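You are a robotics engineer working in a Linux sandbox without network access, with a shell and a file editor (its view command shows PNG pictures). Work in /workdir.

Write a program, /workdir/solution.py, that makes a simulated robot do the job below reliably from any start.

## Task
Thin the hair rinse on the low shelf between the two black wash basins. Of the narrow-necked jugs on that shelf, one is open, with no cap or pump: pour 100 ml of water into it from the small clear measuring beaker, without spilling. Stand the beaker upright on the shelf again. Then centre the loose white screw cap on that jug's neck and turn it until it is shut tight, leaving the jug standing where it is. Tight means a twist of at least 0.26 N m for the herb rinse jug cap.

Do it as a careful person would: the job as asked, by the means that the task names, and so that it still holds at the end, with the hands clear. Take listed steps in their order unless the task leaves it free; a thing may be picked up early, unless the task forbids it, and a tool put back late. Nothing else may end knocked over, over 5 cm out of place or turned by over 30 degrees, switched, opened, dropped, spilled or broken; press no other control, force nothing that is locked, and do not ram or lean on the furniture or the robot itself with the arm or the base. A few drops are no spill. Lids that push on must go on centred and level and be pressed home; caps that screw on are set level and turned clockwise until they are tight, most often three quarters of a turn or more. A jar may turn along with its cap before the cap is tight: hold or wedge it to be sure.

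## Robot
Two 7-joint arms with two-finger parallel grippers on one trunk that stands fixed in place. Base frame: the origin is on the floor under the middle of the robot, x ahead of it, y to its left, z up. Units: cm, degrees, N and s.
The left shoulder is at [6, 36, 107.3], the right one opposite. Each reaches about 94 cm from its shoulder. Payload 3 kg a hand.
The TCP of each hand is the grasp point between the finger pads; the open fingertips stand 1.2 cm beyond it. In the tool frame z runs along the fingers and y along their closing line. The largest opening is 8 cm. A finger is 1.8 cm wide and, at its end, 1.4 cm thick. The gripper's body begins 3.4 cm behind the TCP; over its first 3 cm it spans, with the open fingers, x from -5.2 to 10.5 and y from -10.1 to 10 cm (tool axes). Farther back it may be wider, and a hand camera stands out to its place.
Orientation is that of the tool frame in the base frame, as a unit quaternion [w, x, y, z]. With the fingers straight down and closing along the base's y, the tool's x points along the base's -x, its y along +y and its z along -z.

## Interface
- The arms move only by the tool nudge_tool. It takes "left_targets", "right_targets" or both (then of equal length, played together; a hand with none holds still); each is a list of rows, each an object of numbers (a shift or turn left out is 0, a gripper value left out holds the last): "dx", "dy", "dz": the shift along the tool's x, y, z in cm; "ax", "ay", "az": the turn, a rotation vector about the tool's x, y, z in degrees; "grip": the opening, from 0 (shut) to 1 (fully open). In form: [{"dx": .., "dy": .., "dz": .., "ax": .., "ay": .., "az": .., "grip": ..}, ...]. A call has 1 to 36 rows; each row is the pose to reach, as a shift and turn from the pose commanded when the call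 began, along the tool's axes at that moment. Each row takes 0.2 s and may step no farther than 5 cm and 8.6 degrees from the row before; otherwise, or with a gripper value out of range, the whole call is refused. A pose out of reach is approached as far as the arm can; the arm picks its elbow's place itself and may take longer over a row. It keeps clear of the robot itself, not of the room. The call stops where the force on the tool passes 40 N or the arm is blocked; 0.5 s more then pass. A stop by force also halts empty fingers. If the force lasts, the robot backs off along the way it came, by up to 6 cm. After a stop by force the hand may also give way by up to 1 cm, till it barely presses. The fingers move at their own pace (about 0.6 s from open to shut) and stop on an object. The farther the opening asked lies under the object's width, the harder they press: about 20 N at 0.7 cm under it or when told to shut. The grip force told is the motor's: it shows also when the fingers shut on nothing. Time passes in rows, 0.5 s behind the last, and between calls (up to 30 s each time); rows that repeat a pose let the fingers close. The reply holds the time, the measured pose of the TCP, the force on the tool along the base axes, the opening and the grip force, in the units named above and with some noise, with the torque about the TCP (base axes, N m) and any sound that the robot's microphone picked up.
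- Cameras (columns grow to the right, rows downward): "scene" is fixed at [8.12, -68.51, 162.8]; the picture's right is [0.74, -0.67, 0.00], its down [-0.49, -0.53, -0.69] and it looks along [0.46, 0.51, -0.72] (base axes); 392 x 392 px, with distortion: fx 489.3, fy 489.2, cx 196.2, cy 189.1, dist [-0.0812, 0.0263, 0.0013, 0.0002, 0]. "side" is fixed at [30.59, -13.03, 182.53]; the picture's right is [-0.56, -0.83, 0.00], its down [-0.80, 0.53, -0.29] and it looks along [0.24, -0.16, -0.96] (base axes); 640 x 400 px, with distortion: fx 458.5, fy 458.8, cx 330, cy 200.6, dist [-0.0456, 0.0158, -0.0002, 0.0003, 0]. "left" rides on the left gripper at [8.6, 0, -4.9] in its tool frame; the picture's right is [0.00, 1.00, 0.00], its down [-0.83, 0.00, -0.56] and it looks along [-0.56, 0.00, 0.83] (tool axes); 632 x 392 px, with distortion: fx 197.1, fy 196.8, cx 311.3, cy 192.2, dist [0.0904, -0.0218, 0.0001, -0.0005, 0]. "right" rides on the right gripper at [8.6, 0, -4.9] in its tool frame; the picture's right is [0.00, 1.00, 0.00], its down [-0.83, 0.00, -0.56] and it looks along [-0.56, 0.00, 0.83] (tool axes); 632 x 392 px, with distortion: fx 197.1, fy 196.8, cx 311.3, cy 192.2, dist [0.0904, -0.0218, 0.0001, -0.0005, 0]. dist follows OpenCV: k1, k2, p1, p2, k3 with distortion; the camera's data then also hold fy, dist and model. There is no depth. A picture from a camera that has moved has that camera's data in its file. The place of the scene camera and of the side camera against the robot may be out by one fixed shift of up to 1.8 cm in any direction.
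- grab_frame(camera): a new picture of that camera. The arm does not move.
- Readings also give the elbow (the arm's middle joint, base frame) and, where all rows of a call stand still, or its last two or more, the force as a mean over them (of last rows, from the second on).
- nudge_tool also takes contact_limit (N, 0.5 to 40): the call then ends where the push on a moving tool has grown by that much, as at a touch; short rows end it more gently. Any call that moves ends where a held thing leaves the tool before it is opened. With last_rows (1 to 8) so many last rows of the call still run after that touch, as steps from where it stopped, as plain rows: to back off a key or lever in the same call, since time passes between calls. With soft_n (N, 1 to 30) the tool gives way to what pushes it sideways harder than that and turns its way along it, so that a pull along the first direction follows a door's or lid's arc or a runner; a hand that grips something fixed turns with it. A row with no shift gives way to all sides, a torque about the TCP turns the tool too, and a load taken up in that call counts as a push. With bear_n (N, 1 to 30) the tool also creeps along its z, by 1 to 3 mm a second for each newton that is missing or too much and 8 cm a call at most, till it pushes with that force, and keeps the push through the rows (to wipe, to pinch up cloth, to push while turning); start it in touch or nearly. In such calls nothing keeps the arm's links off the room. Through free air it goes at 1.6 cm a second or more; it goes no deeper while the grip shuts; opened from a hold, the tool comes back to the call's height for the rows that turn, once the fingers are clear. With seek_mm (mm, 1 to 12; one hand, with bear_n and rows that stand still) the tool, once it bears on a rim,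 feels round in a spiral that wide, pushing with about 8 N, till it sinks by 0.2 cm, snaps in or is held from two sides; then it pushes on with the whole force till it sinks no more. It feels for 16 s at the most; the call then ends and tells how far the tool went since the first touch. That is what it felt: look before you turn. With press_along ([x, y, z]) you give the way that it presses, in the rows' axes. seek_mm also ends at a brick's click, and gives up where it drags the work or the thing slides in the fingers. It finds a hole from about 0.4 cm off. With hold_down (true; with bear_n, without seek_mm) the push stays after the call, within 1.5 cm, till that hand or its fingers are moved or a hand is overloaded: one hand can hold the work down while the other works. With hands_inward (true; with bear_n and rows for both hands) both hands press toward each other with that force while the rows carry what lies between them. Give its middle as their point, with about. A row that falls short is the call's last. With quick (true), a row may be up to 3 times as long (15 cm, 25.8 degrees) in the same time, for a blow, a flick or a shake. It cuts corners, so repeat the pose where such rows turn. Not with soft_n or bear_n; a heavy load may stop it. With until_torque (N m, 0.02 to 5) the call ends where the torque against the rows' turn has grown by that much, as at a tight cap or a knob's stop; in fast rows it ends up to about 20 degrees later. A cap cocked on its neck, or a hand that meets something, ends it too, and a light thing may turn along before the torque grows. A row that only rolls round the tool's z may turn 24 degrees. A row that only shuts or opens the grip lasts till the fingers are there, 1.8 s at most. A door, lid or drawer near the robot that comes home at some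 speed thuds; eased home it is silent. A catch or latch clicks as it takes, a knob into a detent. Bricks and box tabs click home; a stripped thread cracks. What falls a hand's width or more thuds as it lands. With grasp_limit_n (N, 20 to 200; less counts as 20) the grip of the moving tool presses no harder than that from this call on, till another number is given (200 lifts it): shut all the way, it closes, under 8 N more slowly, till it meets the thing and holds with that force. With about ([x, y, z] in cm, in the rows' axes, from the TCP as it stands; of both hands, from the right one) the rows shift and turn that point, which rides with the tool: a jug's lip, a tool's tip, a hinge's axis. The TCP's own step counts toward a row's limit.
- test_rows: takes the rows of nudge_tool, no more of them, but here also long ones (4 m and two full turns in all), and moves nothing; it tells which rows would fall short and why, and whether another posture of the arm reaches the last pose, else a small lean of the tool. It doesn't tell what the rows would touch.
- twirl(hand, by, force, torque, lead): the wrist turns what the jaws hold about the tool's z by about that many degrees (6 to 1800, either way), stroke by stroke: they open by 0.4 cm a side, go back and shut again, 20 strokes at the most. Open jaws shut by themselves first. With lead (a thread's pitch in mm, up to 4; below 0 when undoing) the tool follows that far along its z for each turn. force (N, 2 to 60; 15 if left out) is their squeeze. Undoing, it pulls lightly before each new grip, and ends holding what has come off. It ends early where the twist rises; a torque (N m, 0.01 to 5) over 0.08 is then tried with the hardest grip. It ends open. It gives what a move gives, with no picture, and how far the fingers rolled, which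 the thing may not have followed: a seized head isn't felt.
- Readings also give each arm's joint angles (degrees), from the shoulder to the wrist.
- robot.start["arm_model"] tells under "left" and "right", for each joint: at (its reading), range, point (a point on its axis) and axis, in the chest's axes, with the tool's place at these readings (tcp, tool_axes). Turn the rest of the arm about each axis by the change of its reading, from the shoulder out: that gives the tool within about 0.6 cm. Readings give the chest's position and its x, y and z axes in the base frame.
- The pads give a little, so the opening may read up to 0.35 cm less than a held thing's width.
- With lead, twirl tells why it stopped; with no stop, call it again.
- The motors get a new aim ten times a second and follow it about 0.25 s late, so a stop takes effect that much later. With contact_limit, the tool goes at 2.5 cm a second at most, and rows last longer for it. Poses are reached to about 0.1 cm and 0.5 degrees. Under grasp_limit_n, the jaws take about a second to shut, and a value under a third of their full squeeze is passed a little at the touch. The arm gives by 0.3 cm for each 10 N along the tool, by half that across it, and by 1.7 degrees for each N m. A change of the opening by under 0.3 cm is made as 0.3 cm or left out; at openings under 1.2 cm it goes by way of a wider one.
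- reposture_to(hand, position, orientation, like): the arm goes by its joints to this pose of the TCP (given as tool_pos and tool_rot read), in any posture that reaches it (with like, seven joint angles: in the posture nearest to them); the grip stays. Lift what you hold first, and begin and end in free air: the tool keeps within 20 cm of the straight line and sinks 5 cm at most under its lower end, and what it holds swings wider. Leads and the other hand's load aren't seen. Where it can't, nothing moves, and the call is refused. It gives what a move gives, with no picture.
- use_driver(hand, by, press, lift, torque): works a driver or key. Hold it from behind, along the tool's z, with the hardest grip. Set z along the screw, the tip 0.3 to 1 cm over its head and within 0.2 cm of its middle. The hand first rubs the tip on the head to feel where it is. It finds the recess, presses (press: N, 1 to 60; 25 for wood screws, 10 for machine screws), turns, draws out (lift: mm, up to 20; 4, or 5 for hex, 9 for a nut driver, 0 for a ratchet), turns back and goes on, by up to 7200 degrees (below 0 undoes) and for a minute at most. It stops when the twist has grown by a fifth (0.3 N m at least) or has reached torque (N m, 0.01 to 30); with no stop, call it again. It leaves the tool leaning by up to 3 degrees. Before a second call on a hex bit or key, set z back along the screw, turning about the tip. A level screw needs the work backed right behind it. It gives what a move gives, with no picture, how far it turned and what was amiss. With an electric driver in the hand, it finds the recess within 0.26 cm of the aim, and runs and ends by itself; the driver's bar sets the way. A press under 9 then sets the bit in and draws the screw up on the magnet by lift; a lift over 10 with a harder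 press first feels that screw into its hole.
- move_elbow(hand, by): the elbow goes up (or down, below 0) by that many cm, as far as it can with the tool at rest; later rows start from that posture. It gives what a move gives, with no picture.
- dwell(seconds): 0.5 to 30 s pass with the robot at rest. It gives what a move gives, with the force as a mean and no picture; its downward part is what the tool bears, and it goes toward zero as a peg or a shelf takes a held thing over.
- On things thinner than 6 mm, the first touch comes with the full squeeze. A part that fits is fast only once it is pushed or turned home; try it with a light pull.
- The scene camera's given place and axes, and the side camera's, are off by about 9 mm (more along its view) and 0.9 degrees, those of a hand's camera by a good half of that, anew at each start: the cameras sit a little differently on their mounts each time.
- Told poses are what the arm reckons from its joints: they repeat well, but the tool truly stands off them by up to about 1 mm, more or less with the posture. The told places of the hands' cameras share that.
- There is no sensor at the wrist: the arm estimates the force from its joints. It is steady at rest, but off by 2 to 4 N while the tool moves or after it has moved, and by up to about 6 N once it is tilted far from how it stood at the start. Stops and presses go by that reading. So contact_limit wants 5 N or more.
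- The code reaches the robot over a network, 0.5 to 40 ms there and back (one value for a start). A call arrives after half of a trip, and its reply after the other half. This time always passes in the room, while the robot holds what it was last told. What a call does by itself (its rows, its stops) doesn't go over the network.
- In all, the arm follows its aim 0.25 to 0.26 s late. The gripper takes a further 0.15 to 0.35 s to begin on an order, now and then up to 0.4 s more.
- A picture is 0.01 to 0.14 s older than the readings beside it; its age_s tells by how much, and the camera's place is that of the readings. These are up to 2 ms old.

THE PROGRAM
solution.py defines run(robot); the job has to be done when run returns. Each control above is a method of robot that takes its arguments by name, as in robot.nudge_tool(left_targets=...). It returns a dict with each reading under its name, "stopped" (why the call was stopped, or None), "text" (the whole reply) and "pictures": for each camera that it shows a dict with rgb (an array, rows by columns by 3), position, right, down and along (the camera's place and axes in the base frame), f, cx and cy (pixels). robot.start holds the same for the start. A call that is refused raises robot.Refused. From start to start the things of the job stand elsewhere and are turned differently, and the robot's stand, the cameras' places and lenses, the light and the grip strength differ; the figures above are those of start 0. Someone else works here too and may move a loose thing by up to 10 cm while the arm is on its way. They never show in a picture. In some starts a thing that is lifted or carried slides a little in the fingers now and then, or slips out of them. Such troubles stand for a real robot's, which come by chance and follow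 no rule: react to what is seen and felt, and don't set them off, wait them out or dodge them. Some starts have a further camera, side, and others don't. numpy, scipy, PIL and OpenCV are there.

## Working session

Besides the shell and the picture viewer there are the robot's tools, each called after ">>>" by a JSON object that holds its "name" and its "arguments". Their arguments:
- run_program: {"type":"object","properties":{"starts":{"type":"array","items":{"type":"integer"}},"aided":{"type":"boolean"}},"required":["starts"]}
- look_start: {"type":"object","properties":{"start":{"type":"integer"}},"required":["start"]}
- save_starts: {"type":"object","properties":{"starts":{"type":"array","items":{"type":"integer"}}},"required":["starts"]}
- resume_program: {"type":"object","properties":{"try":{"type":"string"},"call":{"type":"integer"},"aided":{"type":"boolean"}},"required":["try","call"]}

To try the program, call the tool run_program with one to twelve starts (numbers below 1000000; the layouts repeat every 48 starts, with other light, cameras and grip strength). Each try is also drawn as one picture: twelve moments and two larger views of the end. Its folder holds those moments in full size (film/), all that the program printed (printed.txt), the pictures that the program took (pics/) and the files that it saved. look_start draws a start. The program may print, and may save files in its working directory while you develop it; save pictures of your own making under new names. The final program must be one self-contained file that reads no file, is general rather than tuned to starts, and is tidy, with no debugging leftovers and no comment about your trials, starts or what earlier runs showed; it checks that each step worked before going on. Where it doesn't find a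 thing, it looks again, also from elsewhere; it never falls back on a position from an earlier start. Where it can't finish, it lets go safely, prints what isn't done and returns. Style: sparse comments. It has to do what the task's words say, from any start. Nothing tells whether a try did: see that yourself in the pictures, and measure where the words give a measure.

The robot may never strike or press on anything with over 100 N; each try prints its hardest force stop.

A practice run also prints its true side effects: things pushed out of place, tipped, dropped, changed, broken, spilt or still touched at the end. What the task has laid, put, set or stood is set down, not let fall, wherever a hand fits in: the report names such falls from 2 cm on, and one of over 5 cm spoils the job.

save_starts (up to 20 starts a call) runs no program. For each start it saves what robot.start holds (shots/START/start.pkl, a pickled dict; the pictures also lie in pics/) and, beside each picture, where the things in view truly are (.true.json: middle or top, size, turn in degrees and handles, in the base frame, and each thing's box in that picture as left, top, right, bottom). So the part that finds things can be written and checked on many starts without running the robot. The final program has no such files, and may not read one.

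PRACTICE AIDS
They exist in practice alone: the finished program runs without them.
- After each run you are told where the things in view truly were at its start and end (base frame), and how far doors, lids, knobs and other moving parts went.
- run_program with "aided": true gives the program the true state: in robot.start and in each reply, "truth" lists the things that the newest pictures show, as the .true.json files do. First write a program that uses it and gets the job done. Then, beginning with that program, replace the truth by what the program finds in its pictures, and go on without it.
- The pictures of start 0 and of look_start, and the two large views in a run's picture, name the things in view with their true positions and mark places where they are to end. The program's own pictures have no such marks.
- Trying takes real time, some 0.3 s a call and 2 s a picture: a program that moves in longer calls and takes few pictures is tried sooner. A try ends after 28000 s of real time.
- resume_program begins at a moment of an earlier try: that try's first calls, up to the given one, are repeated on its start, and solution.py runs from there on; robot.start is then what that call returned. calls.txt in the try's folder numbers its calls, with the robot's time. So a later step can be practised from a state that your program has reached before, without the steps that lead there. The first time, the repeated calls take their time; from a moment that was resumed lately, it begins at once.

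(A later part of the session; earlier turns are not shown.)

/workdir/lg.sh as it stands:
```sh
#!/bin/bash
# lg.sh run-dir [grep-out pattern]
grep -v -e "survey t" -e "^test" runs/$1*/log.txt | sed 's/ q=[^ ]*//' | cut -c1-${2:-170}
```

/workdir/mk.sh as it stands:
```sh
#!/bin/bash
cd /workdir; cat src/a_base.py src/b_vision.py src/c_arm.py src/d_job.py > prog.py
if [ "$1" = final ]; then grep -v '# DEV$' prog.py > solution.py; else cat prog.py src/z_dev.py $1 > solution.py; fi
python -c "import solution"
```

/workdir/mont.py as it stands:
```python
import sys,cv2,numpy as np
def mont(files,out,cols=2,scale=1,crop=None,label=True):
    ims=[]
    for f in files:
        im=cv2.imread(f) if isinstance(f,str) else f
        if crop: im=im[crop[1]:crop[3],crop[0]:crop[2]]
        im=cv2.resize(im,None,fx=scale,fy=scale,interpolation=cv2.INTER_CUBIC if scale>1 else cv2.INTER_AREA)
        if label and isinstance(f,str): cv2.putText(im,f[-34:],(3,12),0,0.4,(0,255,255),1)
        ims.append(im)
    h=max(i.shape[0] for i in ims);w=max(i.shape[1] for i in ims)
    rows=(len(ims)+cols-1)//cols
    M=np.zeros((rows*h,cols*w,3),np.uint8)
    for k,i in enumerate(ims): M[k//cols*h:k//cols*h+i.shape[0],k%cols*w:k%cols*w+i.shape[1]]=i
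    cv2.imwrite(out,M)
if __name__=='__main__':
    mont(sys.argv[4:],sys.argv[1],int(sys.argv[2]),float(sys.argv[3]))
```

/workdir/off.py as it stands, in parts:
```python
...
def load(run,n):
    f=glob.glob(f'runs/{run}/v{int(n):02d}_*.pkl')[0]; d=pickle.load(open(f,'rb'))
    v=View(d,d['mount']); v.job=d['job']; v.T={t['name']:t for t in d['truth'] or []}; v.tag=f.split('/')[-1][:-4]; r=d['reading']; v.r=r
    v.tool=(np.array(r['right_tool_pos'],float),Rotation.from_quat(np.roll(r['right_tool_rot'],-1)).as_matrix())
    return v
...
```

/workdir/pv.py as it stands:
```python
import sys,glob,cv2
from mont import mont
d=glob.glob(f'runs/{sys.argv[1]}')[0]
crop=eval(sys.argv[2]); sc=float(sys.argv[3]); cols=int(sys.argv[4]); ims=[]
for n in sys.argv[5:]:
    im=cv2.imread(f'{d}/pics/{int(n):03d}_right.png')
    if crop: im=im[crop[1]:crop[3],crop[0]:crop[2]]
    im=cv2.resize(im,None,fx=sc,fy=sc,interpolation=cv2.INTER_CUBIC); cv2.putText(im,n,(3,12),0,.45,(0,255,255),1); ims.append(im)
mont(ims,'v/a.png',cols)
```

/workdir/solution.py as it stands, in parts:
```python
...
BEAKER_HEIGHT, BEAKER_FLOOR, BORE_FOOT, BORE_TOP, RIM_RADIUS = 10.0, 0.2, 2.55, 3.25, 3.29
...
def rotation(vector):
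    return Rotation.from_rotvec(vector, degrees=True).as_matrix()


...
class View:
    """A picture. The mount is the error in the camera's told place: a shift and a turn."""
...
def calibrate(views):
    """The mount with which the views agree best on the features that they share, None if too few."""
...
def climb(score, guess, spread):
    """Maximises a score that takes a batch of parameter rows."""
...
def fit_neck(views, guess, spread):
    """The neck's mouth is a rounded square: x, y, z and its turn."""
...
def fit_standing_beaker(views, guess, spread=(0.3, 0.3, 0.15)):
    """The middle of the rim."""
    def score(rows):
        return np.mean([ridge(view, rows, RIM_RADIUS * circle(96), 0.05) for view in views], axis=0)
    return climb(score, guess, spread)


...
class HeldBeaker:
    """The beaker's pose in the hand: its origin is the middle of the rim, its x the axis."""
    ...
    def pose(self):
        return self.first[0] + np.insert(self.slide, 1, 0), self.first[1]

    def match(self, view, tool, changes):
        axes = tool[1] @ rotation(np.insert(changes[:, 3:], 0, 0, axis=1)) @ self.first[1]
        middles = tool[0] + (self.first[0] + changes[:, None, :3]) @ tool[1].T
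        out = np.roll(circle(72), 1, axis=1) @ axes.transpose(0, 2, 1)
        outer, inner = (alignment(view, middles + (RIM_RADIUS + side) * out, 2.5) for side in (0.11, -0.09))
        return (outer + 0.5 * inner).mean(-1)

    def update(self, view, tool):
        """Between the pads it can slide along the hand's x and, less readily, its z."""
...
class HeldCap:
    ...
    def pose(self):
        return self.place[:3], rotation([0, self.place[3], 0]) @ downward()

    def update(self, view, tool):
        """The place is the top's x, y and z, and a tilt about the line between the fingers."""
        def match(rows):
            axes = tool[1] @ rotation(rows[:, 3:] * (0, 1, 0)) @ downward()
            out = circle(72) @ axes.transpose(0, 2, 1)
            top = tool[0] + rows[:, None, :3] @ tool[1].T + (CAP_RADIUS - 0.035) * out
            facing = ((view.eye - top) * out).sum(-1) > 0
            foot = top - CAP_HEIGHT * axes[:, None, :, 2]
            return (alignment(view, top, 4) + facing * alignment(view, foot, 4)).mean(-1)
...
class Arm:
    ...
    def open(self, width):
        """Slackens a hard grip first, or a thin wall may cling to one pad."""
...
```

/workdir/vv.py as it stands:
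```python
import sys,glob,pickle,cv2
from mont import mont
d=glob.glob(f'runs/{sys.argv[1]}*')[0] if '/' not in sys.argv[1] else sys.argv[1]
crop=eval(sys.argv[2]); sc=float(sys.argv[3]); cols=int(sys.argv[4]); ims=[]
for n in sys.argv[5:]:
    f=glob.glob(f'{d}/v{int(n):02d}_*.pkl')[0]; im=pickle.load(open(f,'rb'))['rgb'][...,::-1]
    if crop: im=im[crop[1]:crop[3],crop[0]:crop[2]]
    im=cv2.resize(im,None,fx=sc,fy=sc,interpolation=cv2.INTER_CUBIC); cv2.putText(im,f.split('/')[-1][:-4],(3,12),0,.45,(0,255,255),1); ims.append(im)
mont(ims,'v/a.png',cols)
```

View /workdir/v/a.png

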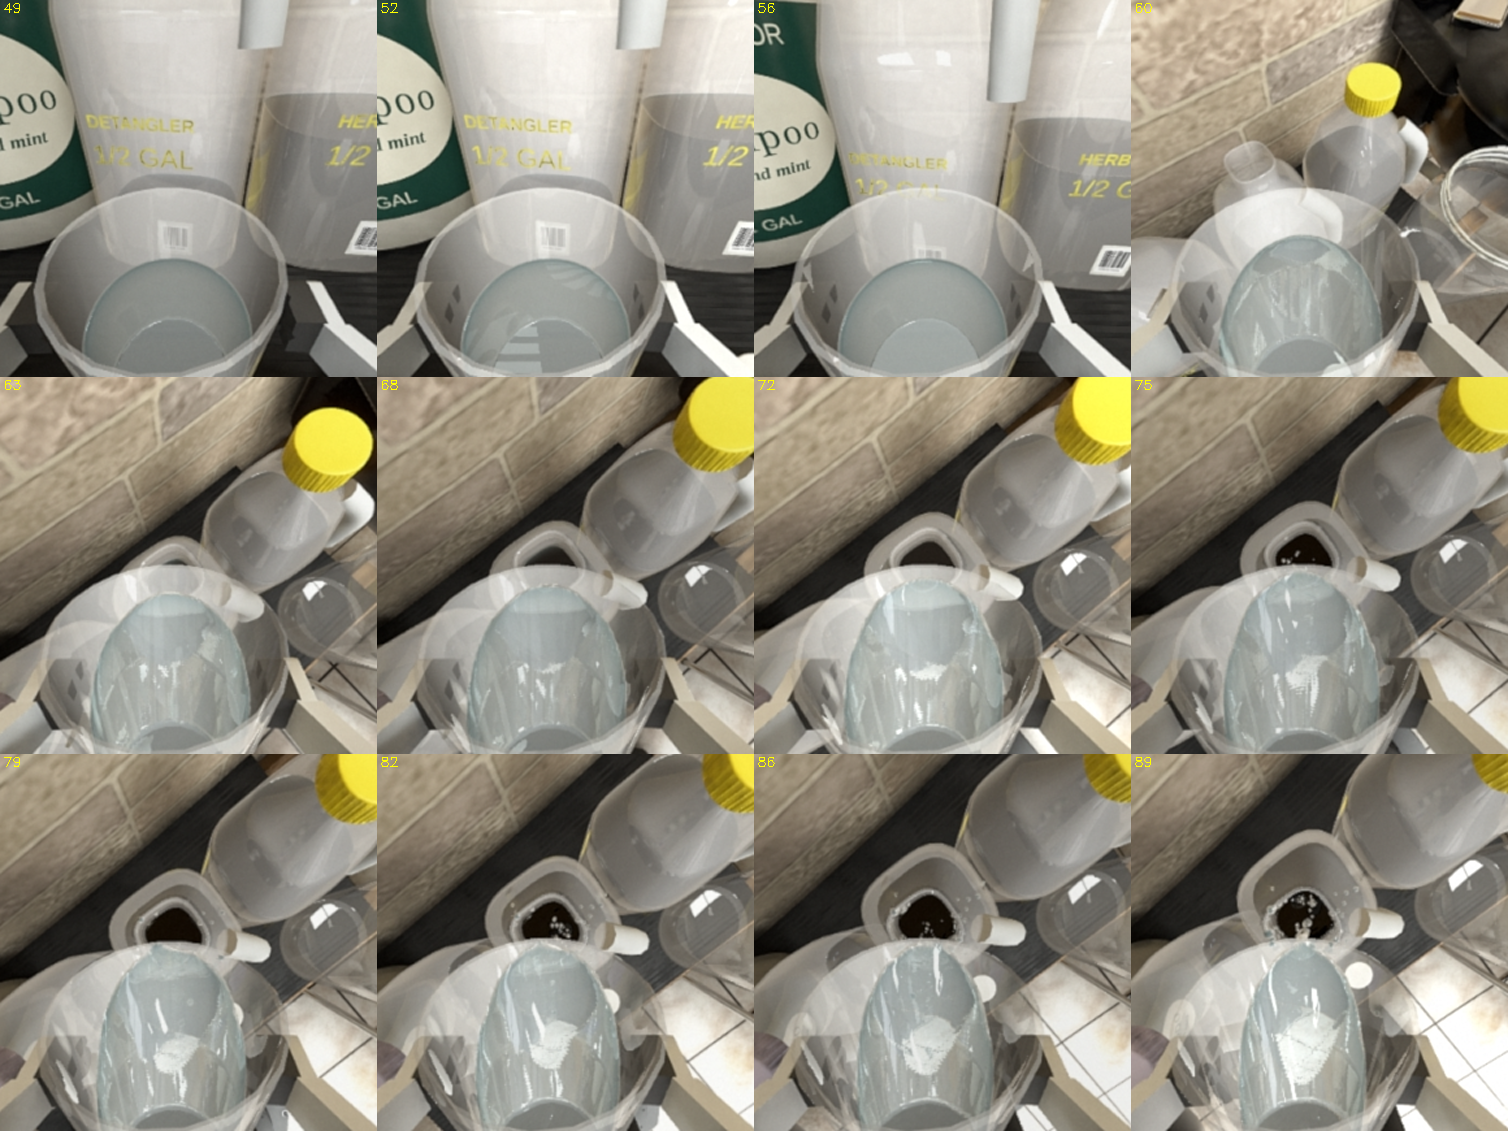

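```bash
cd /workdir && ./mk.sh
```

```text
(no output)
```

>>> {"name": "run_program", "arguments": {"starts": [99,95,96], "aided": true}}

```text
start 99: the program ran to its end; ended at 229 s after 163 calls; force stops 0; side effects: none; picture: runs/045_start99/film.png
truly, at the start (base frame, cm): measuring beaker middle [53.9, -19.0, 70.5], turned -81.0 degrees; herb rinse jug middle [66.1, -30.8, 78.9], turned -94.0 degrees; shampoo shelf top [63.0, -27.0, 65.5], turned -90.0 degrees; shampoo pump middle [68.9, -6.2, 100.0], slid to -0.0 (shut 0.0, open 1.8); left bowl tap knob middle [67.5, 12.2, 93.0], turned to 0.0 degrees (shut 0.0, open 90.0); detangler jug cap middle [66.2, -18.8, 91.7], turned -98.0 degrees; yellow scrub sponge middle [75.5, -27.8, 124.8]; blue shampoo jug cap middle [66.2, -42.4, 91.7], turned -94.0 degrees; shampoo pump jug middle [70.5, -4.9, 81.1], turned -52.0 degrees
truly, at the end (base frame, cm): measuring beaker middle [52.0, -12.8, 70.5], turned -73.0 degrees; herb rinse jug middle [65.9, -30.7, 78.9], turned -102.0 degrees; shampoo shelf top [63.0, -27.0, 65.5], turned -90.0 degrees; herb rinse jug cap middle [66.0, -30.7, 91.7], turned 47.0 degrees; blue shampoo jug cap middle [66.2, -42.4, 91.7], turned -94.0 degrees; detangler jug cap middle [66.2, -18.8, 91.7], turned -98.0 degrees; shampoo pump middle [68.9, -6.2, 100.0], slid to -0.0 (shut 0.0, open 1.8); blue shampoo jug middle [66.1, -42.5, 78.9], turned -94.0 degrees; detangler jug middle [66.1, -18.9, 78.9], turned -98.0 degrees; frosted mixing jar middle [52.5, -46.5, 76.5], turned -90.0 degrees; yellow scrub sponge middle [75.5, -27.8, 124.8]; shampoo pump jug middle [70.5, -4.9, 81.1], turned -52.0 degrees; left bowl tap knob middle [67.5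, 12.2, 93.0], turned to 0.0 degrees (shut 0.0, open 90.0); drain hair strainer middle [51.0, -3.7, 67.2], turned -90.0 degrees
truly, parts that move: shampoo pump slides from 0 (shut) to 18 (open) mm: -0 at the start, -0 to -0 on the way, -0 at the end; left bowl tap knob turns from 0 (shut) to 90 (open) degrees: 0 at the start, 0 to 0 on the way, 0 at the end
Poured 104 ml.
The cap is tight.

start 95: the program ran to its end; ended at 237 s after 168 calls; force stops 0; side effects: none; picture: runs/045_start95/film.png
truly, at the start (base frame, cm): measuring beaker middle [58.1, -18.7, 70.5], turned -162.0 degrees; herb rinse jug middle [71.0, -30.8, 78.9], turned -94.0 degrees; shampoo shelf top [68.0, -27.0, 65.5], turned -90.0 degrees; shampoo pump middle [73.8, -6.2, 100.0], slid to -0.0 (shut 0.0, open 1.8); yellow scrub sponge middle [80.5, -27.8, 124.8]; left bowl tap knob middle [72.5, 12.2, 93.0], turned to 0.0 degrees (shut 0.0, open 90.0); detangler jug cap middle [71.1, -18.8, 91.7], turned -98.0 degrees
truly, at the end (base frame, cm): measuring beaker middle [56.5, -12.6, 70.5], turned -145.0 degrees; herb rinse jug middle [71.4, -30.9, 78.9], turned -109.0 degrees; shampoo shelf top [68.0, -27.0, 65.5], turned -90.0 degrees; herb rinse jug cap middle [71.5, -30.9, 91.7], turned 41.0 degrees; blue shampoo jug cap middle [71.1, -42.4, 91.7], turned -94.0 degrees; detangler jug cap middle [71.1, -18.8, 91.7], turned -98.0 degrees; shampoo pump middle [73.8, -6.2, 100.0], slid to -0.0 (shut 0.0, open 1.8); detangler jug middle [71.0, -18.9, 78.9], turned -98.0 degrees; blue shampoo jug middle [71.0, -42.5, 78.9], turned -94.0 degrees; frosted mixing jar middle [57.4, -46.5, 76.5], turned -90.0 degrees; yellow scrub sponge middle [80.5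, -27.8, 124.8]; shampoo pump jug middle [75.4, -4.9, 81.1], turned -52.0 degrees; drain hair strainer middle [55.9, -3.7, 67.2], turned -90.0 degrees
truly, parts that move: shampoo pump slides from 0 (shut) to 18 (open) mm: -0 at the start, -0 to -0 on the way, -0 at the end; left bowl tap knob turns from 0 (shut) to 90 (open) degrees: 0 at the start, 0 to 0 on the way, 0 at the end
Poured 105 ml.
The cap is tight.

start 96: the program ran to its end; ended at 228 s after 163 calls; force stops 0; side effects: none; picture: runs/045_start96/film.png
truly, at the start (base frame, cm): measuring beaker middle [51.5, -20.0, 70.5], turned -178.0 degrees; herb rinse jug middle [66.6, -30.8, 78.9], turned -94.0 degrees; shampoo shelf top [63.0, -27.0, 65.5], turned -90.0 degrees; shampoo pump middle [69.4, -6.2, 100.0], slid to -0.0 (shut 0.0, open 1.8); left bowl tap knob middle [67.5, 12.2, 93.0], turned to 0.0 degrees (shut 0.0, open 90.0); detangler jug cap middle [66.7, -18.8, 91.7], turned -98.0 degrees; yellow scrub sponge middle [75.5, -27.8, 124.8]; blue shampoo jug cap middle [66.7, -42.4, 91.7], turned -94.0 degrees
truly, at the end (base frame, cm): measuring beaker middle [52.3, -12.6, 70.5], turned -158.0 degrees; herb rinse jug middle [66.7, -30.7, 78.9], turned -96.0 degrees; shampoo shelf top [63.0, -27.0, 65.5], turned -90.0 degrees; herb rinse jug cap middle [66.7, -30.6, 91.7], turned 53.0 degrees; blue shampoo jug cap middle [66.7, -42.4, 91.7], turned -94.0 degrees; detangler jug cap middle [66.7, -18.8, 91.7], turned -98.0 degrees; shampoo pump middle [69.4, -6.2, 100.0], slid to -0.0 (shut 0.0, open 1.8); detangler jug middle [66.6, -18.9, 78.9], turned -98.0 degrees; blue shampoo jug middle [66.6, -42.5, 78.9], turned -94.0 degrees; frosted mixing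 jar middle [53.0, -46.5, 76.5], turned -90.0 degrees; yellow scrub sponge middle [75.5, -27.8, 124.8]; shampoo pump jug middle [71.0, -5.0, 81.1], turned -52.0 degrees; left bowl tap knob middle [67.5, 12.2, 93.0], turned to 0.0 degrees (shut 0.0, open 90.0); drain hair strainer middle [51.5, -3.7, 67.2], turned -90.0 degrees
truly, parts that move: shampoo pump slides from 0 (shut) to 18 (open) mm: -0 at the start, -0 to -0 on the way, -0 at the end; left bowl tap knob turns from 0 (shut) to 90 (open) degrees: 0 at the start, 0 to 0 on the way, 0 at the end
Poured 101 ml.
The cap is tight.
```

```bash
cd /workdir && python pv.py 044_start99 "(170,40,460,330)" 1.3 4 93 96 102 107 114 117 129 132 140 143 148 151 && cat runs/044_start99/pics/089_right.json | head -c 900; ./lg.sh 045_start99 200 | head -70
```

```text
{"position": [67.54, -31.87, 103.39], "right": [-0.6453, -0.7639, 0.0005], "down": [-0.7406, 0.6259, 0.2442], "along": [-0.1869, 0.1572, -0.9697], "f": 197.1, "cx": 311.3, "cy": 192.2, "fy": 196.8, "dist": [0.0904, -0.0218, 0.0001, -0.0005, 0], "model": "radial", "age_s": 0.027}row [66.50,-30.00,92.20] 0.81
mount [0.48,0.04,-0.22,-0.32,0.27,-0.10]
neck [66.19,-30.73,92.13,-5.35] 0.85
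jar [-13.64,-15.64,-4.80]
beaker [53.91,-19.01,75.28] 0.81 0.51
cap [52.98,-29.03,67.13] 0.92
  [9 take_beaker t=47.9 w=7.99 g=0.1 B[53.9,-19.0,70.5]/-81/0 J[66.1,-30.8,78.9]/-94/0 C[53.0,-29.0,66.4]/-90/0
beaker [53.91,-19.00,75.28] 0.81 0.61
plan (0, 3.0, 0.35) 0 1.30
  [10 take_beaker t=51.4 w=7.99 g=0.0 B[53.9,-19.0,70.5]/-81/0 J[66.1,-30.8,78.9]/-94/0 C[53.0,-29.0,66.4]/-90/0
beaker [53.97,-19.03,75.28] 0.81 0.90
  [11 take_beaker t=55.4 w=7.99 g=0.0 B[53.9,-19.0,70.5]/-81/0 J[66.1,-30.8,78.9]/-94/0 C[53.0,-29.0,66.4]/-90/0
rims [-0.02,-0.00,0.02,0.90] [0.02,0.03,0.14,0.87]
level 6.33 0.71 148.97 147.85 150.66
  [12 take_beaker t=58.2 w=6.37 g=23.1 B[53.9,-19.0,70.5]/-81/0 J[66.1,-30.8,78.9]/-94/0 C[53.0,-29.0,66.4]/-90/0
  [13 add_water t=61.0 w=6.37 g=22.4 B[53.9,-19.1,72.5]/-81/0 J[66.1,-30.8,78.9]/-94/0 C[53.0,-29.0,66.4]/-90/0
track [-0.12,0.08] 1.15
  [14 pour t=67.5 w=6.37 g=23.0 B[55.9,-27.0,94.7]/-122/28 J[66.1,-30.8,78.9]/-94/0 C[53.0,-29.0,66.4]/-90/0
track [-0.06,0.08] 0.93
neck check [0.06,-0.06,0.00,0.49] 0.65
  [15 pour t=70.8 w=6.37 g=23.2 B[61.4,-26.8,94.0]/-124/43 J[66.1,-30.8,78.9]/-94/0 C[53.0,-29.0,66.4]/-90/0
track [0.00,0.00] 0.95
neck check [0.02,-0.00,0.00,-2.15] 0.56
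  [16 pour t=75.3 w=6.37 g=23.0 B[61.3,-26.8,93.1]/-124/46 J[66.1,-30.8,78.9]/-94/0 C[53.0,-29.0,66.4]/-90/0
track [0.00,0.00] 0.86
  [17 pour t=79.0 w=6.37 g=23.3 B[61.4,-26.7,93.3]/-124/51 J[66.1,-30.8,78.9]/-94/0 C[53.0,-29.0,66.4]/-90/0
track [-0.06,0.00] 0.91
  [18 pour t=82.5 w=6.37 g=22.7 B[61.3,-26.8,93.6]/-125/54 J[66.1,-30.8,78.9]/-94/0 C[53.0,-29.0,66.4]/-90/0
track [0.00,-0.08] 0.84
  [19 pour t=86.2 w=6.37 g=22.5 B[61.4,-26.7,93.8]/-126/58 J[66.1,-30.8,78.9]/-94/0 C[53.0,-29.0,66.4]/-90/0
track [0.00,0.00] 0.92
  [20 pour t=89.7 w=6.37 g=22.1 B[61.4,-26.7,94.1]/-126/62 J[66.1,-30.8,78.9]/-94/0 C[53.0,-29.0,66.4]/-90/0
track [-0.06,0.00] 0.95
  [21 pour t=93.2 w=6.37 g=22.3 B[61.4,-26.8,94.4]/-126/66 J[66.1,-30.8,78.9]/-94/0 C[53.0,-29.0,66.4]/-90/0
track [0.00,0.00] 0.90
  [22 pour t=96.5 w=6.35 g=22.2 B[61.5,-26.9,94.6]/-127/69 J[66.1,-30.8,78.9]/-94/0 C[53.0,-29.0,66.4]/-90/0
track [0.00,-0.08] 0.89
  [23 pour t=100.2 w=6.35 g=22.2 B[61.6,-26.9,94.8]/-128/73 J[66.1,-30.8,78.9]/-94/0 C[53.0,-29.0,66.4]/-90/0
track [0.00,-0.08] 0.84
  [24 pour t=102.1 w=6.35 g=21.7 B[61.6,-26.9,94.9]/-127/74 J[66.1,-30.8,78.9]/-94/0 C[53.0,-29.0,66.4]/-90/0
track [-0.06,0.00] 0.83
  [25 stand_beaker t=111.1 w=6.16 g=22.7 B[51.4,-23.2,90.5]/-104/11 J[66.1,-30.8,78.9]/-94/0 C[53.0,-29.0,66.4]/-90/0
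track [0.00,0.00] 0.75
place 2.60 [-14.50,18.00,-16.85] 0
  [26 stand_beaker t=117.7 w=6.13 g=21.7 B[52.0,-12.8,73.3]/-72/3 J[66.1,-30.8,78.9]/-94/0 C[53.0,-29.0,66.4]/-90/0
track [0.12,0.00] 0.94
  MOVE stand_beaker add_water [1.77,0.32] ["stopped in row 13 (right hand): the force on the tool changed by as much as was asked; the commanded pose now lies on the row's line, as far along as the to
down by [0.06,0.01,-0.03]
  [27 stand_beaker t=123.1 w=6.13 g=21.7 B[51.9,-12.8,70.6]/-73/2 J[66.1,-30.8,78.9]/-94/0 C[53.0,-29.0,66.4]/-90/0
  [28 stand_beaker t=126.7 w=7.99 g=0.0 B[52.0,-12.8,70.5]/-73/0 J[66.1,-30.8,78.9]/-94/0 C[53.0,-29.0,66.4]/-90/0
  [29 stand_beaker t=130.3 w=7.99 g=0.0 B[52.0,-12.8,70.5]/-73/0 J[66.1,-30.8,78.9]/-94/0 C[53.0,-29.0,66.4]/-90/0
beaker [52.12,-12.86,75.28] 0.81 0.91
rims [-0.04,-0.01,0.13,0.84] [-0.03,-0.01,0.04,0.91]
level 2.27 0.61 45.22 45.22 45.68
POURED 103.76 of 148.97
  [30 take_cap t=138.9 w=7.99 g=0.1 B[52.0,-12.8,70.5]/-73/0 J[66.1,-30.8,78.9]/-94/0 C[53.0,-29.0,66.4]/-90/0
cap [53.07,-29.08,67.13] 0.93
cap plan 1.36 [0, 0.7]
  [31 take_cap t=144.7 w=7.99 g=0.0 B[52.0,-12.8,70.5]/-73/0 J[66.1,-30.8,78.9]/-94/0 C[53.0,-29.0,66.4]/-90/0
cap [53.11,-29.01,67.13] 0.87
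  MOVE take_cap close_jug [0.98,0.26] ["stopped in row 12 (right hand): the force on the tool changed by as much as was asked; the commanded pose now lies on the row's line, as far along as the tool g
touch [-0.03,-0.00,-0.02] [-1.20,1.70,0.90]
eased [-0.03,0.02,0.19] [-1.10,1.60,0.40]
  [32 take_cap t=153.8 w=4.16 g=23.1 B[52.0,-12.8,70.5]/-73/0 J[66.1,-30.8,78.9]/-94/0 C[53.0,-28.3,66.5]/-90/1
  [33 seat_cap t=164.6 w=4.16 g=22.3 B[52.0,-12.8,70.5]/-73/0 J[66.1,-30.8,78.9]/-94/0 C[63.1,-36.7,100.6]/-180/0
held cap [0.05,0.04,-0.35,0.62] 1.13
neck check [-0.02,-0.00,0.00,-2.70] 0.73
  [34 seat_cap t=172.2 w=4.16 g=22.5 B[52.0,-12.8,70.5]/-73/0 J[66.1,-30.8,78.9]/-94/0 C[66.2,-30.7,93.7]/-35/1
held cap [0.06,0.02,-0.40,1.20] 1.05
  MOVE seat_cap close_jug [0.85,0.41] ["stopped in row 16 (right hand): the force on the tool changed by as much as was asked; the commanded pose now lies on the row's line, as far along as the tool g
```

View /workdir/v/a.png

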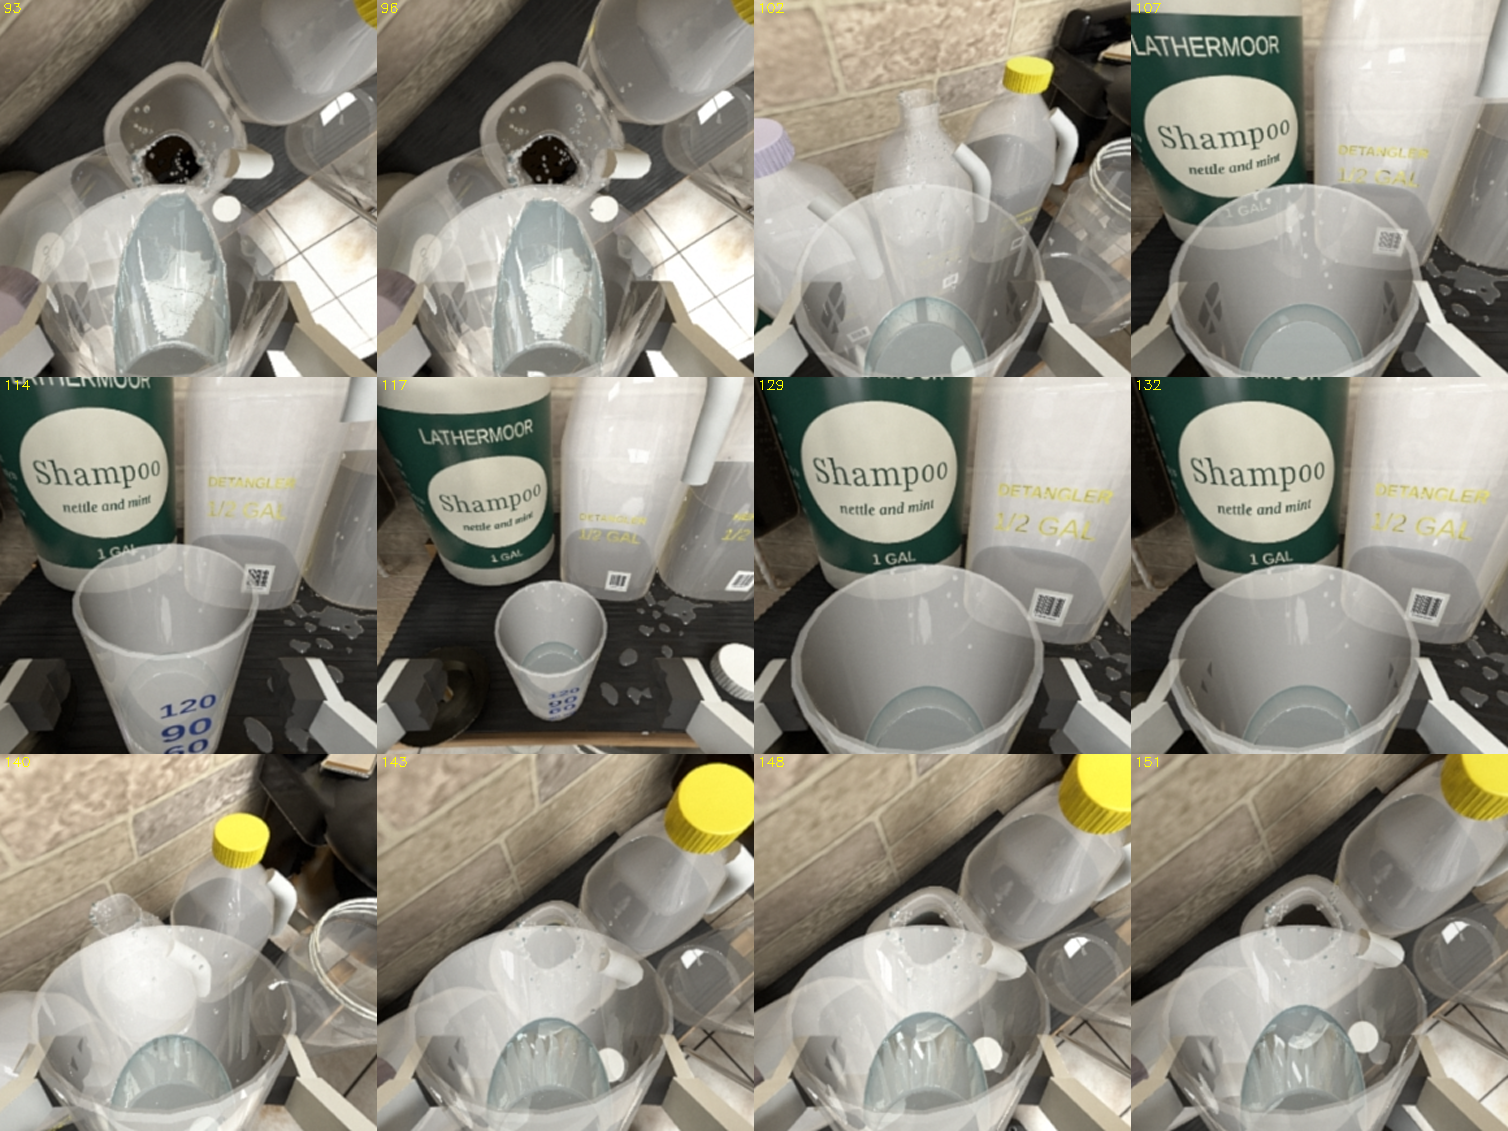

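```bash
cd /workdir && python vv.py 045_start99 "(170,40,460,330)" 1.3 4 17 18 19 20 21 22 23 24 && cat > t23.py <<'E'
import sys,json,cv2,numpy as np
import solution as S
from solution import *
S.note=lambda *a: print('   ',*map(S._fmt,a))
d='runs/044_start99/pics'
def pic(n):
    p=json.load(open(f'{d}/{n:03d}_right.json')); p['rgb']=cv2.imread(f'{d}/{n:03d}_right.png')[...,::-1].copy()
    for k in('position','right','down','along'): p[k]=np.array(p[k])
    return p
C=np.array([[0,1,0],[-.83,0,-.56],[-.56,0,.83]]); C/=np.linalg.norm(C,axis=1,keepdims=True)
def tool(p):
    R=np.column_stack([p['right'],p['down'],p['along']])@C
    return p['position']-R@[8.6,0,-4.9],R
V=[View(pic(n)) for n in (5,8,12,15,19,22,26,29,33)]
m=calibrate(V); print(m)
neck,s=fit_neck([V[2],V[6]],[66.2,-30.7,92.2,0],(0.3,0.3,0.3,20)); print(neck,s)
p=pic(52); v=View(p,m); rim=np.array([53.97,-19.03,neck[2]-26.8+9.95]); rim[:2]=fit_standing_beaker([v],rim)[0][:2]
H=HeldBeaker(v,tool(p),rim,0); print(H.first[0],H.bias)
for n in (56,60,63,68,72,75,79,82,86,89,93,96,102,107):
    p=pic(n); v=View(p,m); t=tool(p); H.update(v,t)
    R=t[1]@H.pose[1]; lip=t[0]+t[1]@H.pose[0]+BORE_TOP*R[:,2]
    b,sc=climb(lambda r:H.match(v,t,r),H.bias,(0.3,0.1,0.3,4,2))
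    f,s=fit_neck([v],neck,(0.25,0.25,0,4))
    print(n,'tilt %.1f'%np.degrees(np.arccos(R[2,0])),'lip',np.round((lip-neck[:3])@rotation([0,0,-40]),2),'free',np.round(b-H.bias,2),'%.2f'%sc,'neck',np.round((f-neck)[:3]@rotation([0,0,-40]),2),'%.2f'%s)
E
python t23.py
```

```text
[ 0.47358108  0.01075675 -0.19029697 -0.35381698  0.28097146 -0.06184543]
[ 66.18516159 -30.73841036  92.20275369  -5.09568833] 0.8557231
[ 3.0463196  -0.015746    0.41942157] [0.08177822 0.02552542 0.0154321  0.93813547 0.30353148]
    track [0.00,0.00] 1.16
56 tilt nan lip [-14.32   3.26 -14.88] free [ 0.    0.   -0.03 -1.19 -0.09] 1.22 neck [0. 0. 0.] 0.00
    track [0.00,-0.08] 0.92
60 tilt 27.8 lip [-5.2  -3.81  5.21] free [-0.04 -0.01 -0.04  1.48  0.1 ] 1.03 neck [0.02 0.01 0.  ] 0.63
    track [-0.06,0.00] 0.96
63 tilt 42.4 lip [-0.39 -0.08  2.95] free [-0.02  0.05 -0.06  0.49  0.69] 1.06 neck [0.03 0.02 0.  ] 0.55
    track [-0.06,0.00] 0.94
68 tilt 46.4 lip [-0.54  0.03  1.85] free [-0.    0.   -0.02 -0.15 -0.77] 1.00 neck [-0.01  0.03  0.  ] 0.65
    track [-0.06,0.00] 0.91
72 tilt 50.3 lip [-0.45  0.03  1.72] free [-0.    0.01  0.08 -1.41 -0.3 ] 0.99 neck [0.01 0.03 0.  ] 0.66
    track [-0.06,0.00] 0.91
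75 tilt 54.2 lip [-0.58 -0.02  1.55] free [ 0.03  0.04  0.1  -3.03  0.5 ] 0.95 neck [-0.03  0.03  0.  ] 0.67
    track [-0.06,0.00] 0.94
79 tilt 58.2 lip [-0.45  0.05  1.44] free [-0.06  0.02 -0.06  1.47  0.79] 1.01 neck [-0.04  0.03  0.  ] 0.58
    track [0.06,0.08] 0.87
82 tilt 62.1 lip [-0.34  0.04  1.21] free [ 0.01  0.   -0.03  1.88 -0.17] 0.97 neck [ 0.01 -0.    0.  ] 0.63
    track [0.00,0.08] 0.82
86 tilt 65.8 lip [-0.51  0.01  1.27] free [-0.01  0.02 -0.07  2.67  0.51] 0.93 neck [-0.05 -0.    0.  ] 0.61
    track [0.00,0.16] 0.81
89 tilt 69.9 lip [-0.48  0.04  1.09] free [-0.02 -0.05 -0.11  3.45 -0.62] 0.83 neck [-0.02 -0.03  0.  ] 0.49
    track [0.00,0.16] 0.74
93 tilt 73.9 lip [-0.47  0.02  0.96] free [ 0.02  0.04 -0.04  1.89  0.25] 0.97 neck [ 0.06 -0.01  0.  ] 0.55
    track [0.00,0.08] 0.74
96 tilt 73.8 lip [-0.48 -0.02  0.93] free [-0.22 -0.24  0.18  4.66 -3.05] 0.84 neck [ 0.05 -0.02  0.  ] 0.52
    track [0.00,0.08] 0.79
102 tilt 11.9 lip [-12.24  -3.04   2.23] free [-0.    0.03 -0.02  2.4   0.69] 1.00 neck [0.06 0.01 0.  ] 0.16
    track [0.06,-0.08] 1.12
107 tilt nan lip [-20.14   6.52 -14.32] free [ 0.    0.02 -0.03  1.36  0.36] 1.24 neck [0. 0. 0.] 0.00/workdir/t23.py:24: RuntimeWarning: invalid value encountered in arccos
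  print(n,'tilt %.1f'%np.degrees(np.arccos(R[2,0])),'lip',np.round((lip-neck[:3])@rotation([0,0,-40]),2),'free',np.round(b-H.bias,2),'%.2f'%sc,'neck',np.round((f-neck)[:3]@rotation([0,0,-40]),2),'%.2f'%s)
```

View /workdir/v/a.png

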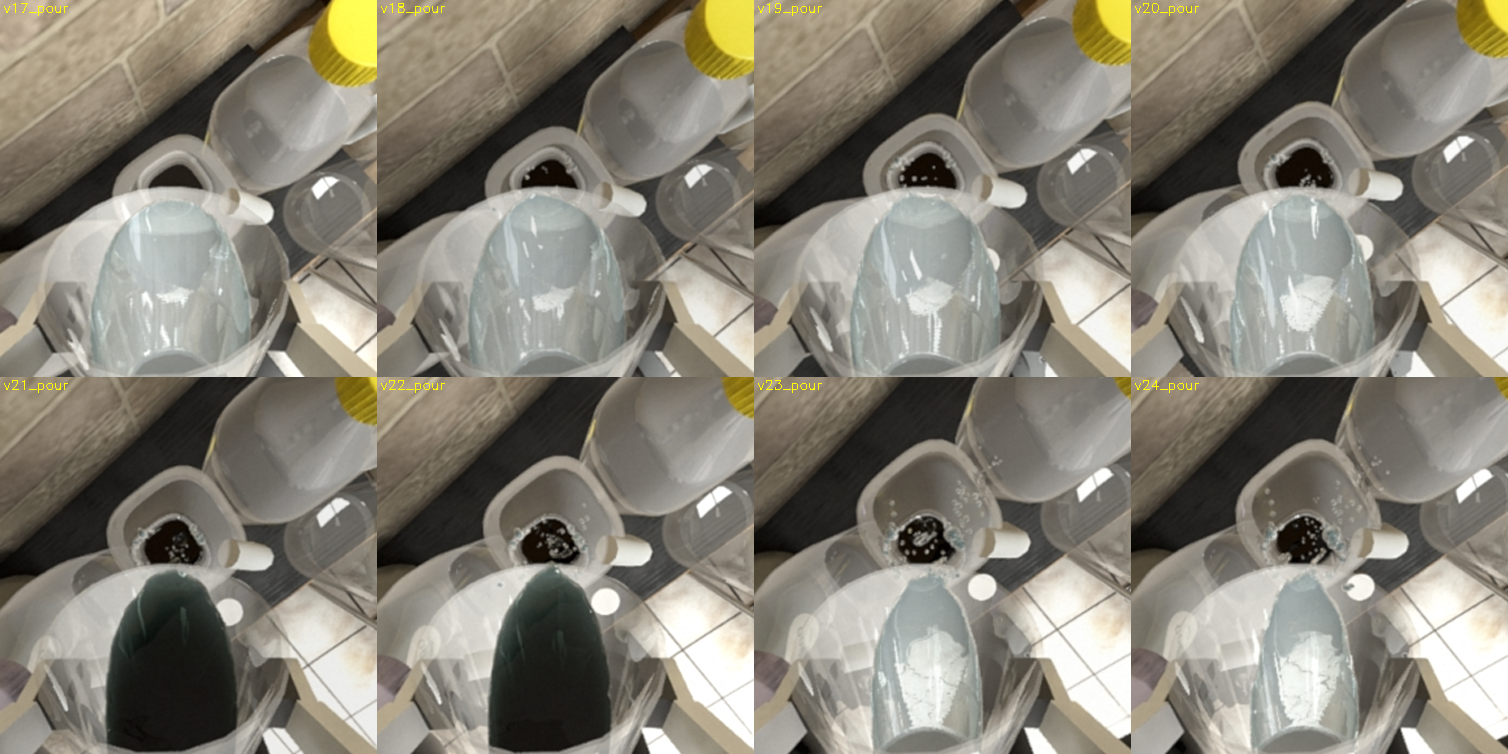

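```bash
cd /workdir && cat > t24.py <<'E'
import sys,glob,json,cv2,numpy as np,pickle
from mont import mont
ims=[]
for d in sorted(glob.glob(f'runs/{sys.argv[1]}*'),key=lambda d:int(d.split('start')[1])):
    fs=sorted(glob.glob(d+'/pics/*_right.json')); P=[json.load(open(f)) for f in fs]
    # first downward look after the side looks
    side=[i for i,p in enumerate(P) if p['position'][2]<95]
    k=[i for i in range(side[0],len(P)) if P[i]['right'][1]>0.9][0]
    im=cv2.imread(fs[k][:-4]+'png')[20:220,190:440]
    im=cv2.resize(im,None,fx=1.5,fy=1.5,interpolation=cv2.INTER_CUBIC); cv2.putText(im,d[5:],(3,12),0,.45,(0,255,255),1); ims.append(im)
mont(ims,'v/a.png',4)
E
python t24.py 044
```

```text
(no output)
```

View /workdir/v/a.png

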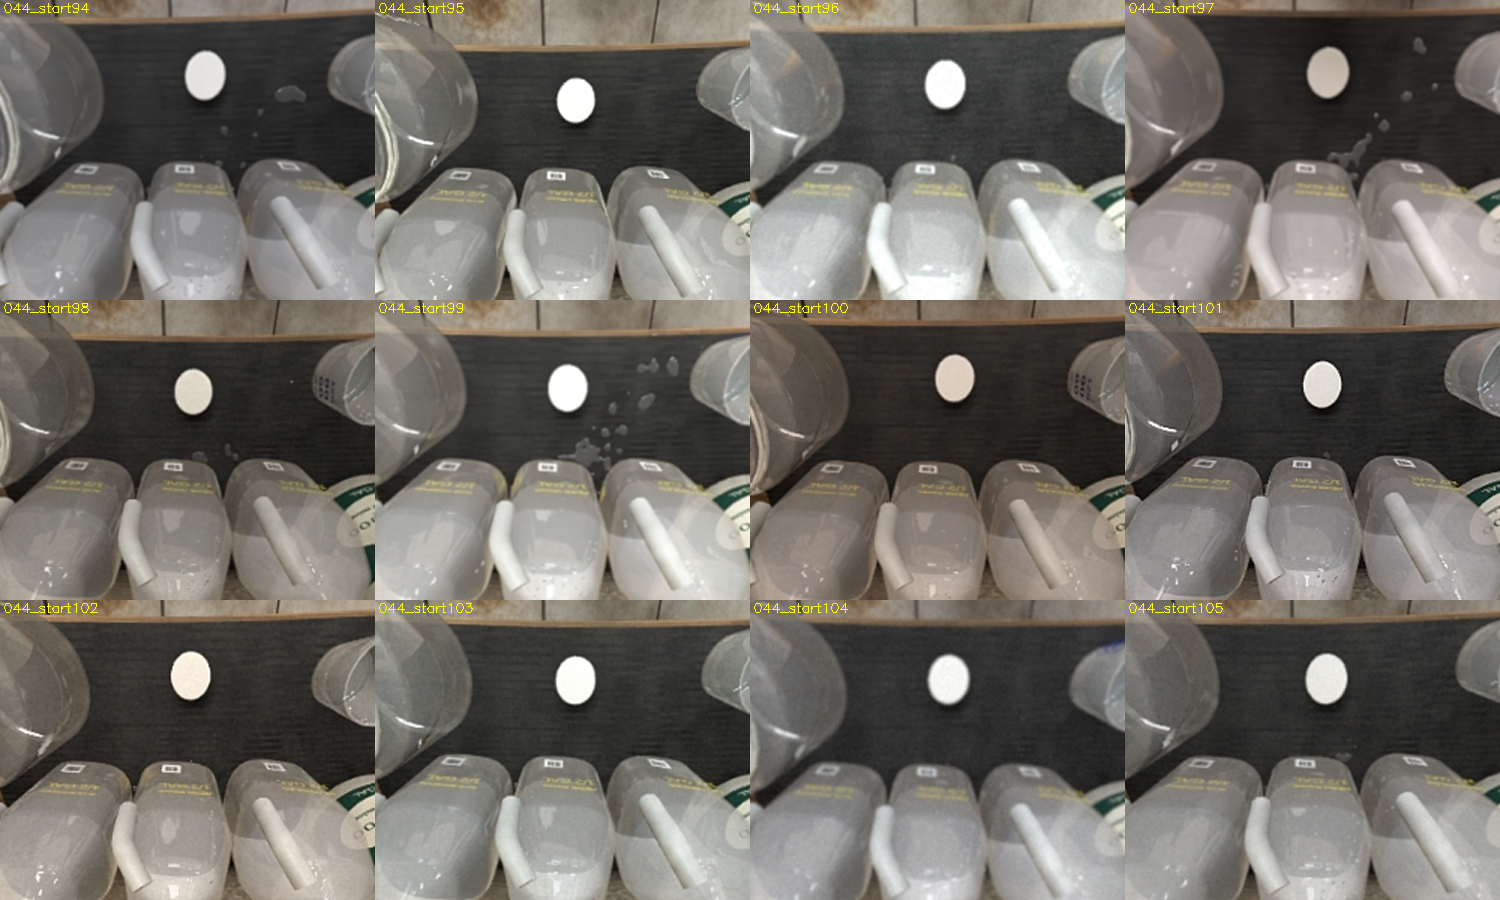

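```bash
cd /workdir && ls runs | cut -c1-3 | sort | uniq -c | awk '{printf "%s:%s ",$2,$1}'; echo; cat > t24.py <<'E'
import sys,glob,json,cv2,numpy as np,pickle
from mont import mont
ims=[]
for r in sys.argv[1:]:
  for d in sorted(glob.glob(f'runs/{r}*'),key=lambda d:int(d.split('start')[1])):
    fs=sorted(glob.glob(d+'/pics/*_right.json')); P=[json.load(open(f)) for f in fs]
    try:
        side=[i for i,p in enumerate(P) if p['position'][2]<95]
        k=[i for i in range(side[0],len(P)) if P[i]['right'][1]>0.9][0]
    except IndexError: continue
    im=cv2.imread(fs[k][:-4]+'png')[30:160,270:430]
    im=np.clip((im.astype(float)-25)*2,0,255).astype(np.uint8)
    im=cv2.resize(im,None,fx=1.2,fy=1.2,interpolation=cv2.INTER_CUBIC); cv2.putText(im,d[5:],(3,12),0,.45,(0,255,255),1); ims.append(im)
mont(ims,'v/a.png',8)
E
python t24.py 02 03 042 045; grep -n "def pour(" -A24 runs/023_start74/solution.py
```

```text
004:1 005:1 006:3 007:1 008:1 009:1 010:1 011:1 012:1 013:1 014:1 015:1 016:4 017:4 018:1 019:1 020:10 021:10 022:1 023:10 024:1 025:1 026:1 027:1 028:1 029:1 030:1 031:1 032:1 033:1 034:1 035:1 036:1 037:1 038:1 039:1 040:1 041:1 042:10 043:1 044:12 045:3 
681:    def pour(self, water, keep):
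682-        """Tilts the beaker over the neck until that much is left. False if the neck is not where it was."""
683-        ready = min(44.0, brim_tilt(water) - 7)
684-        last = min(brim_tilt(keep) + POUR_LAG, 87.0)
685-        near = min(28.0, ready), 6, 2
686-        self.arm.move(self.holding(self.beaker + (-1.5, 0, 7), self.heading), self.carrying(), self.pouring(*near),
687-                      step=1.2, turn=3.0)
688-        seen = self.neck_in_place(self.check_held())
689-        self.arm.move(self.pouring(ready, up=1), step=0.8, turn=2.5)
690-        seen |= self.neck_in_place(self.check_held())
691-        if seen:
692-            self.arm.move(self.pouring(ready), step=0.8, turn=2.5)
693-            self.pours += 1
694-            for tilt in np.r_[np.linspace(ready, last, int((last - ready) / 4) + 2)[1:], last]:
695-                if not self.arm.try_move(self.pouring(tilt), step=0.15, turn=0.45):
696-                    break
697-                self.check_held()
698-            self.arm.rest(1.0)
699-            self.arm.try_move(*map(self.pouring, np.r_[np.arange(tilt, ready, -2.4), ready]))
700-        self.arm.move(self.pouring(*near), self.carrying(), step=1.5, turn=4.0)
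701-        return seen
702-
703-    @staticmethod
704-    def leaving(pose, heading):
705-        """Straight back from the beaker until the fingers are off its wall, then up."""
```

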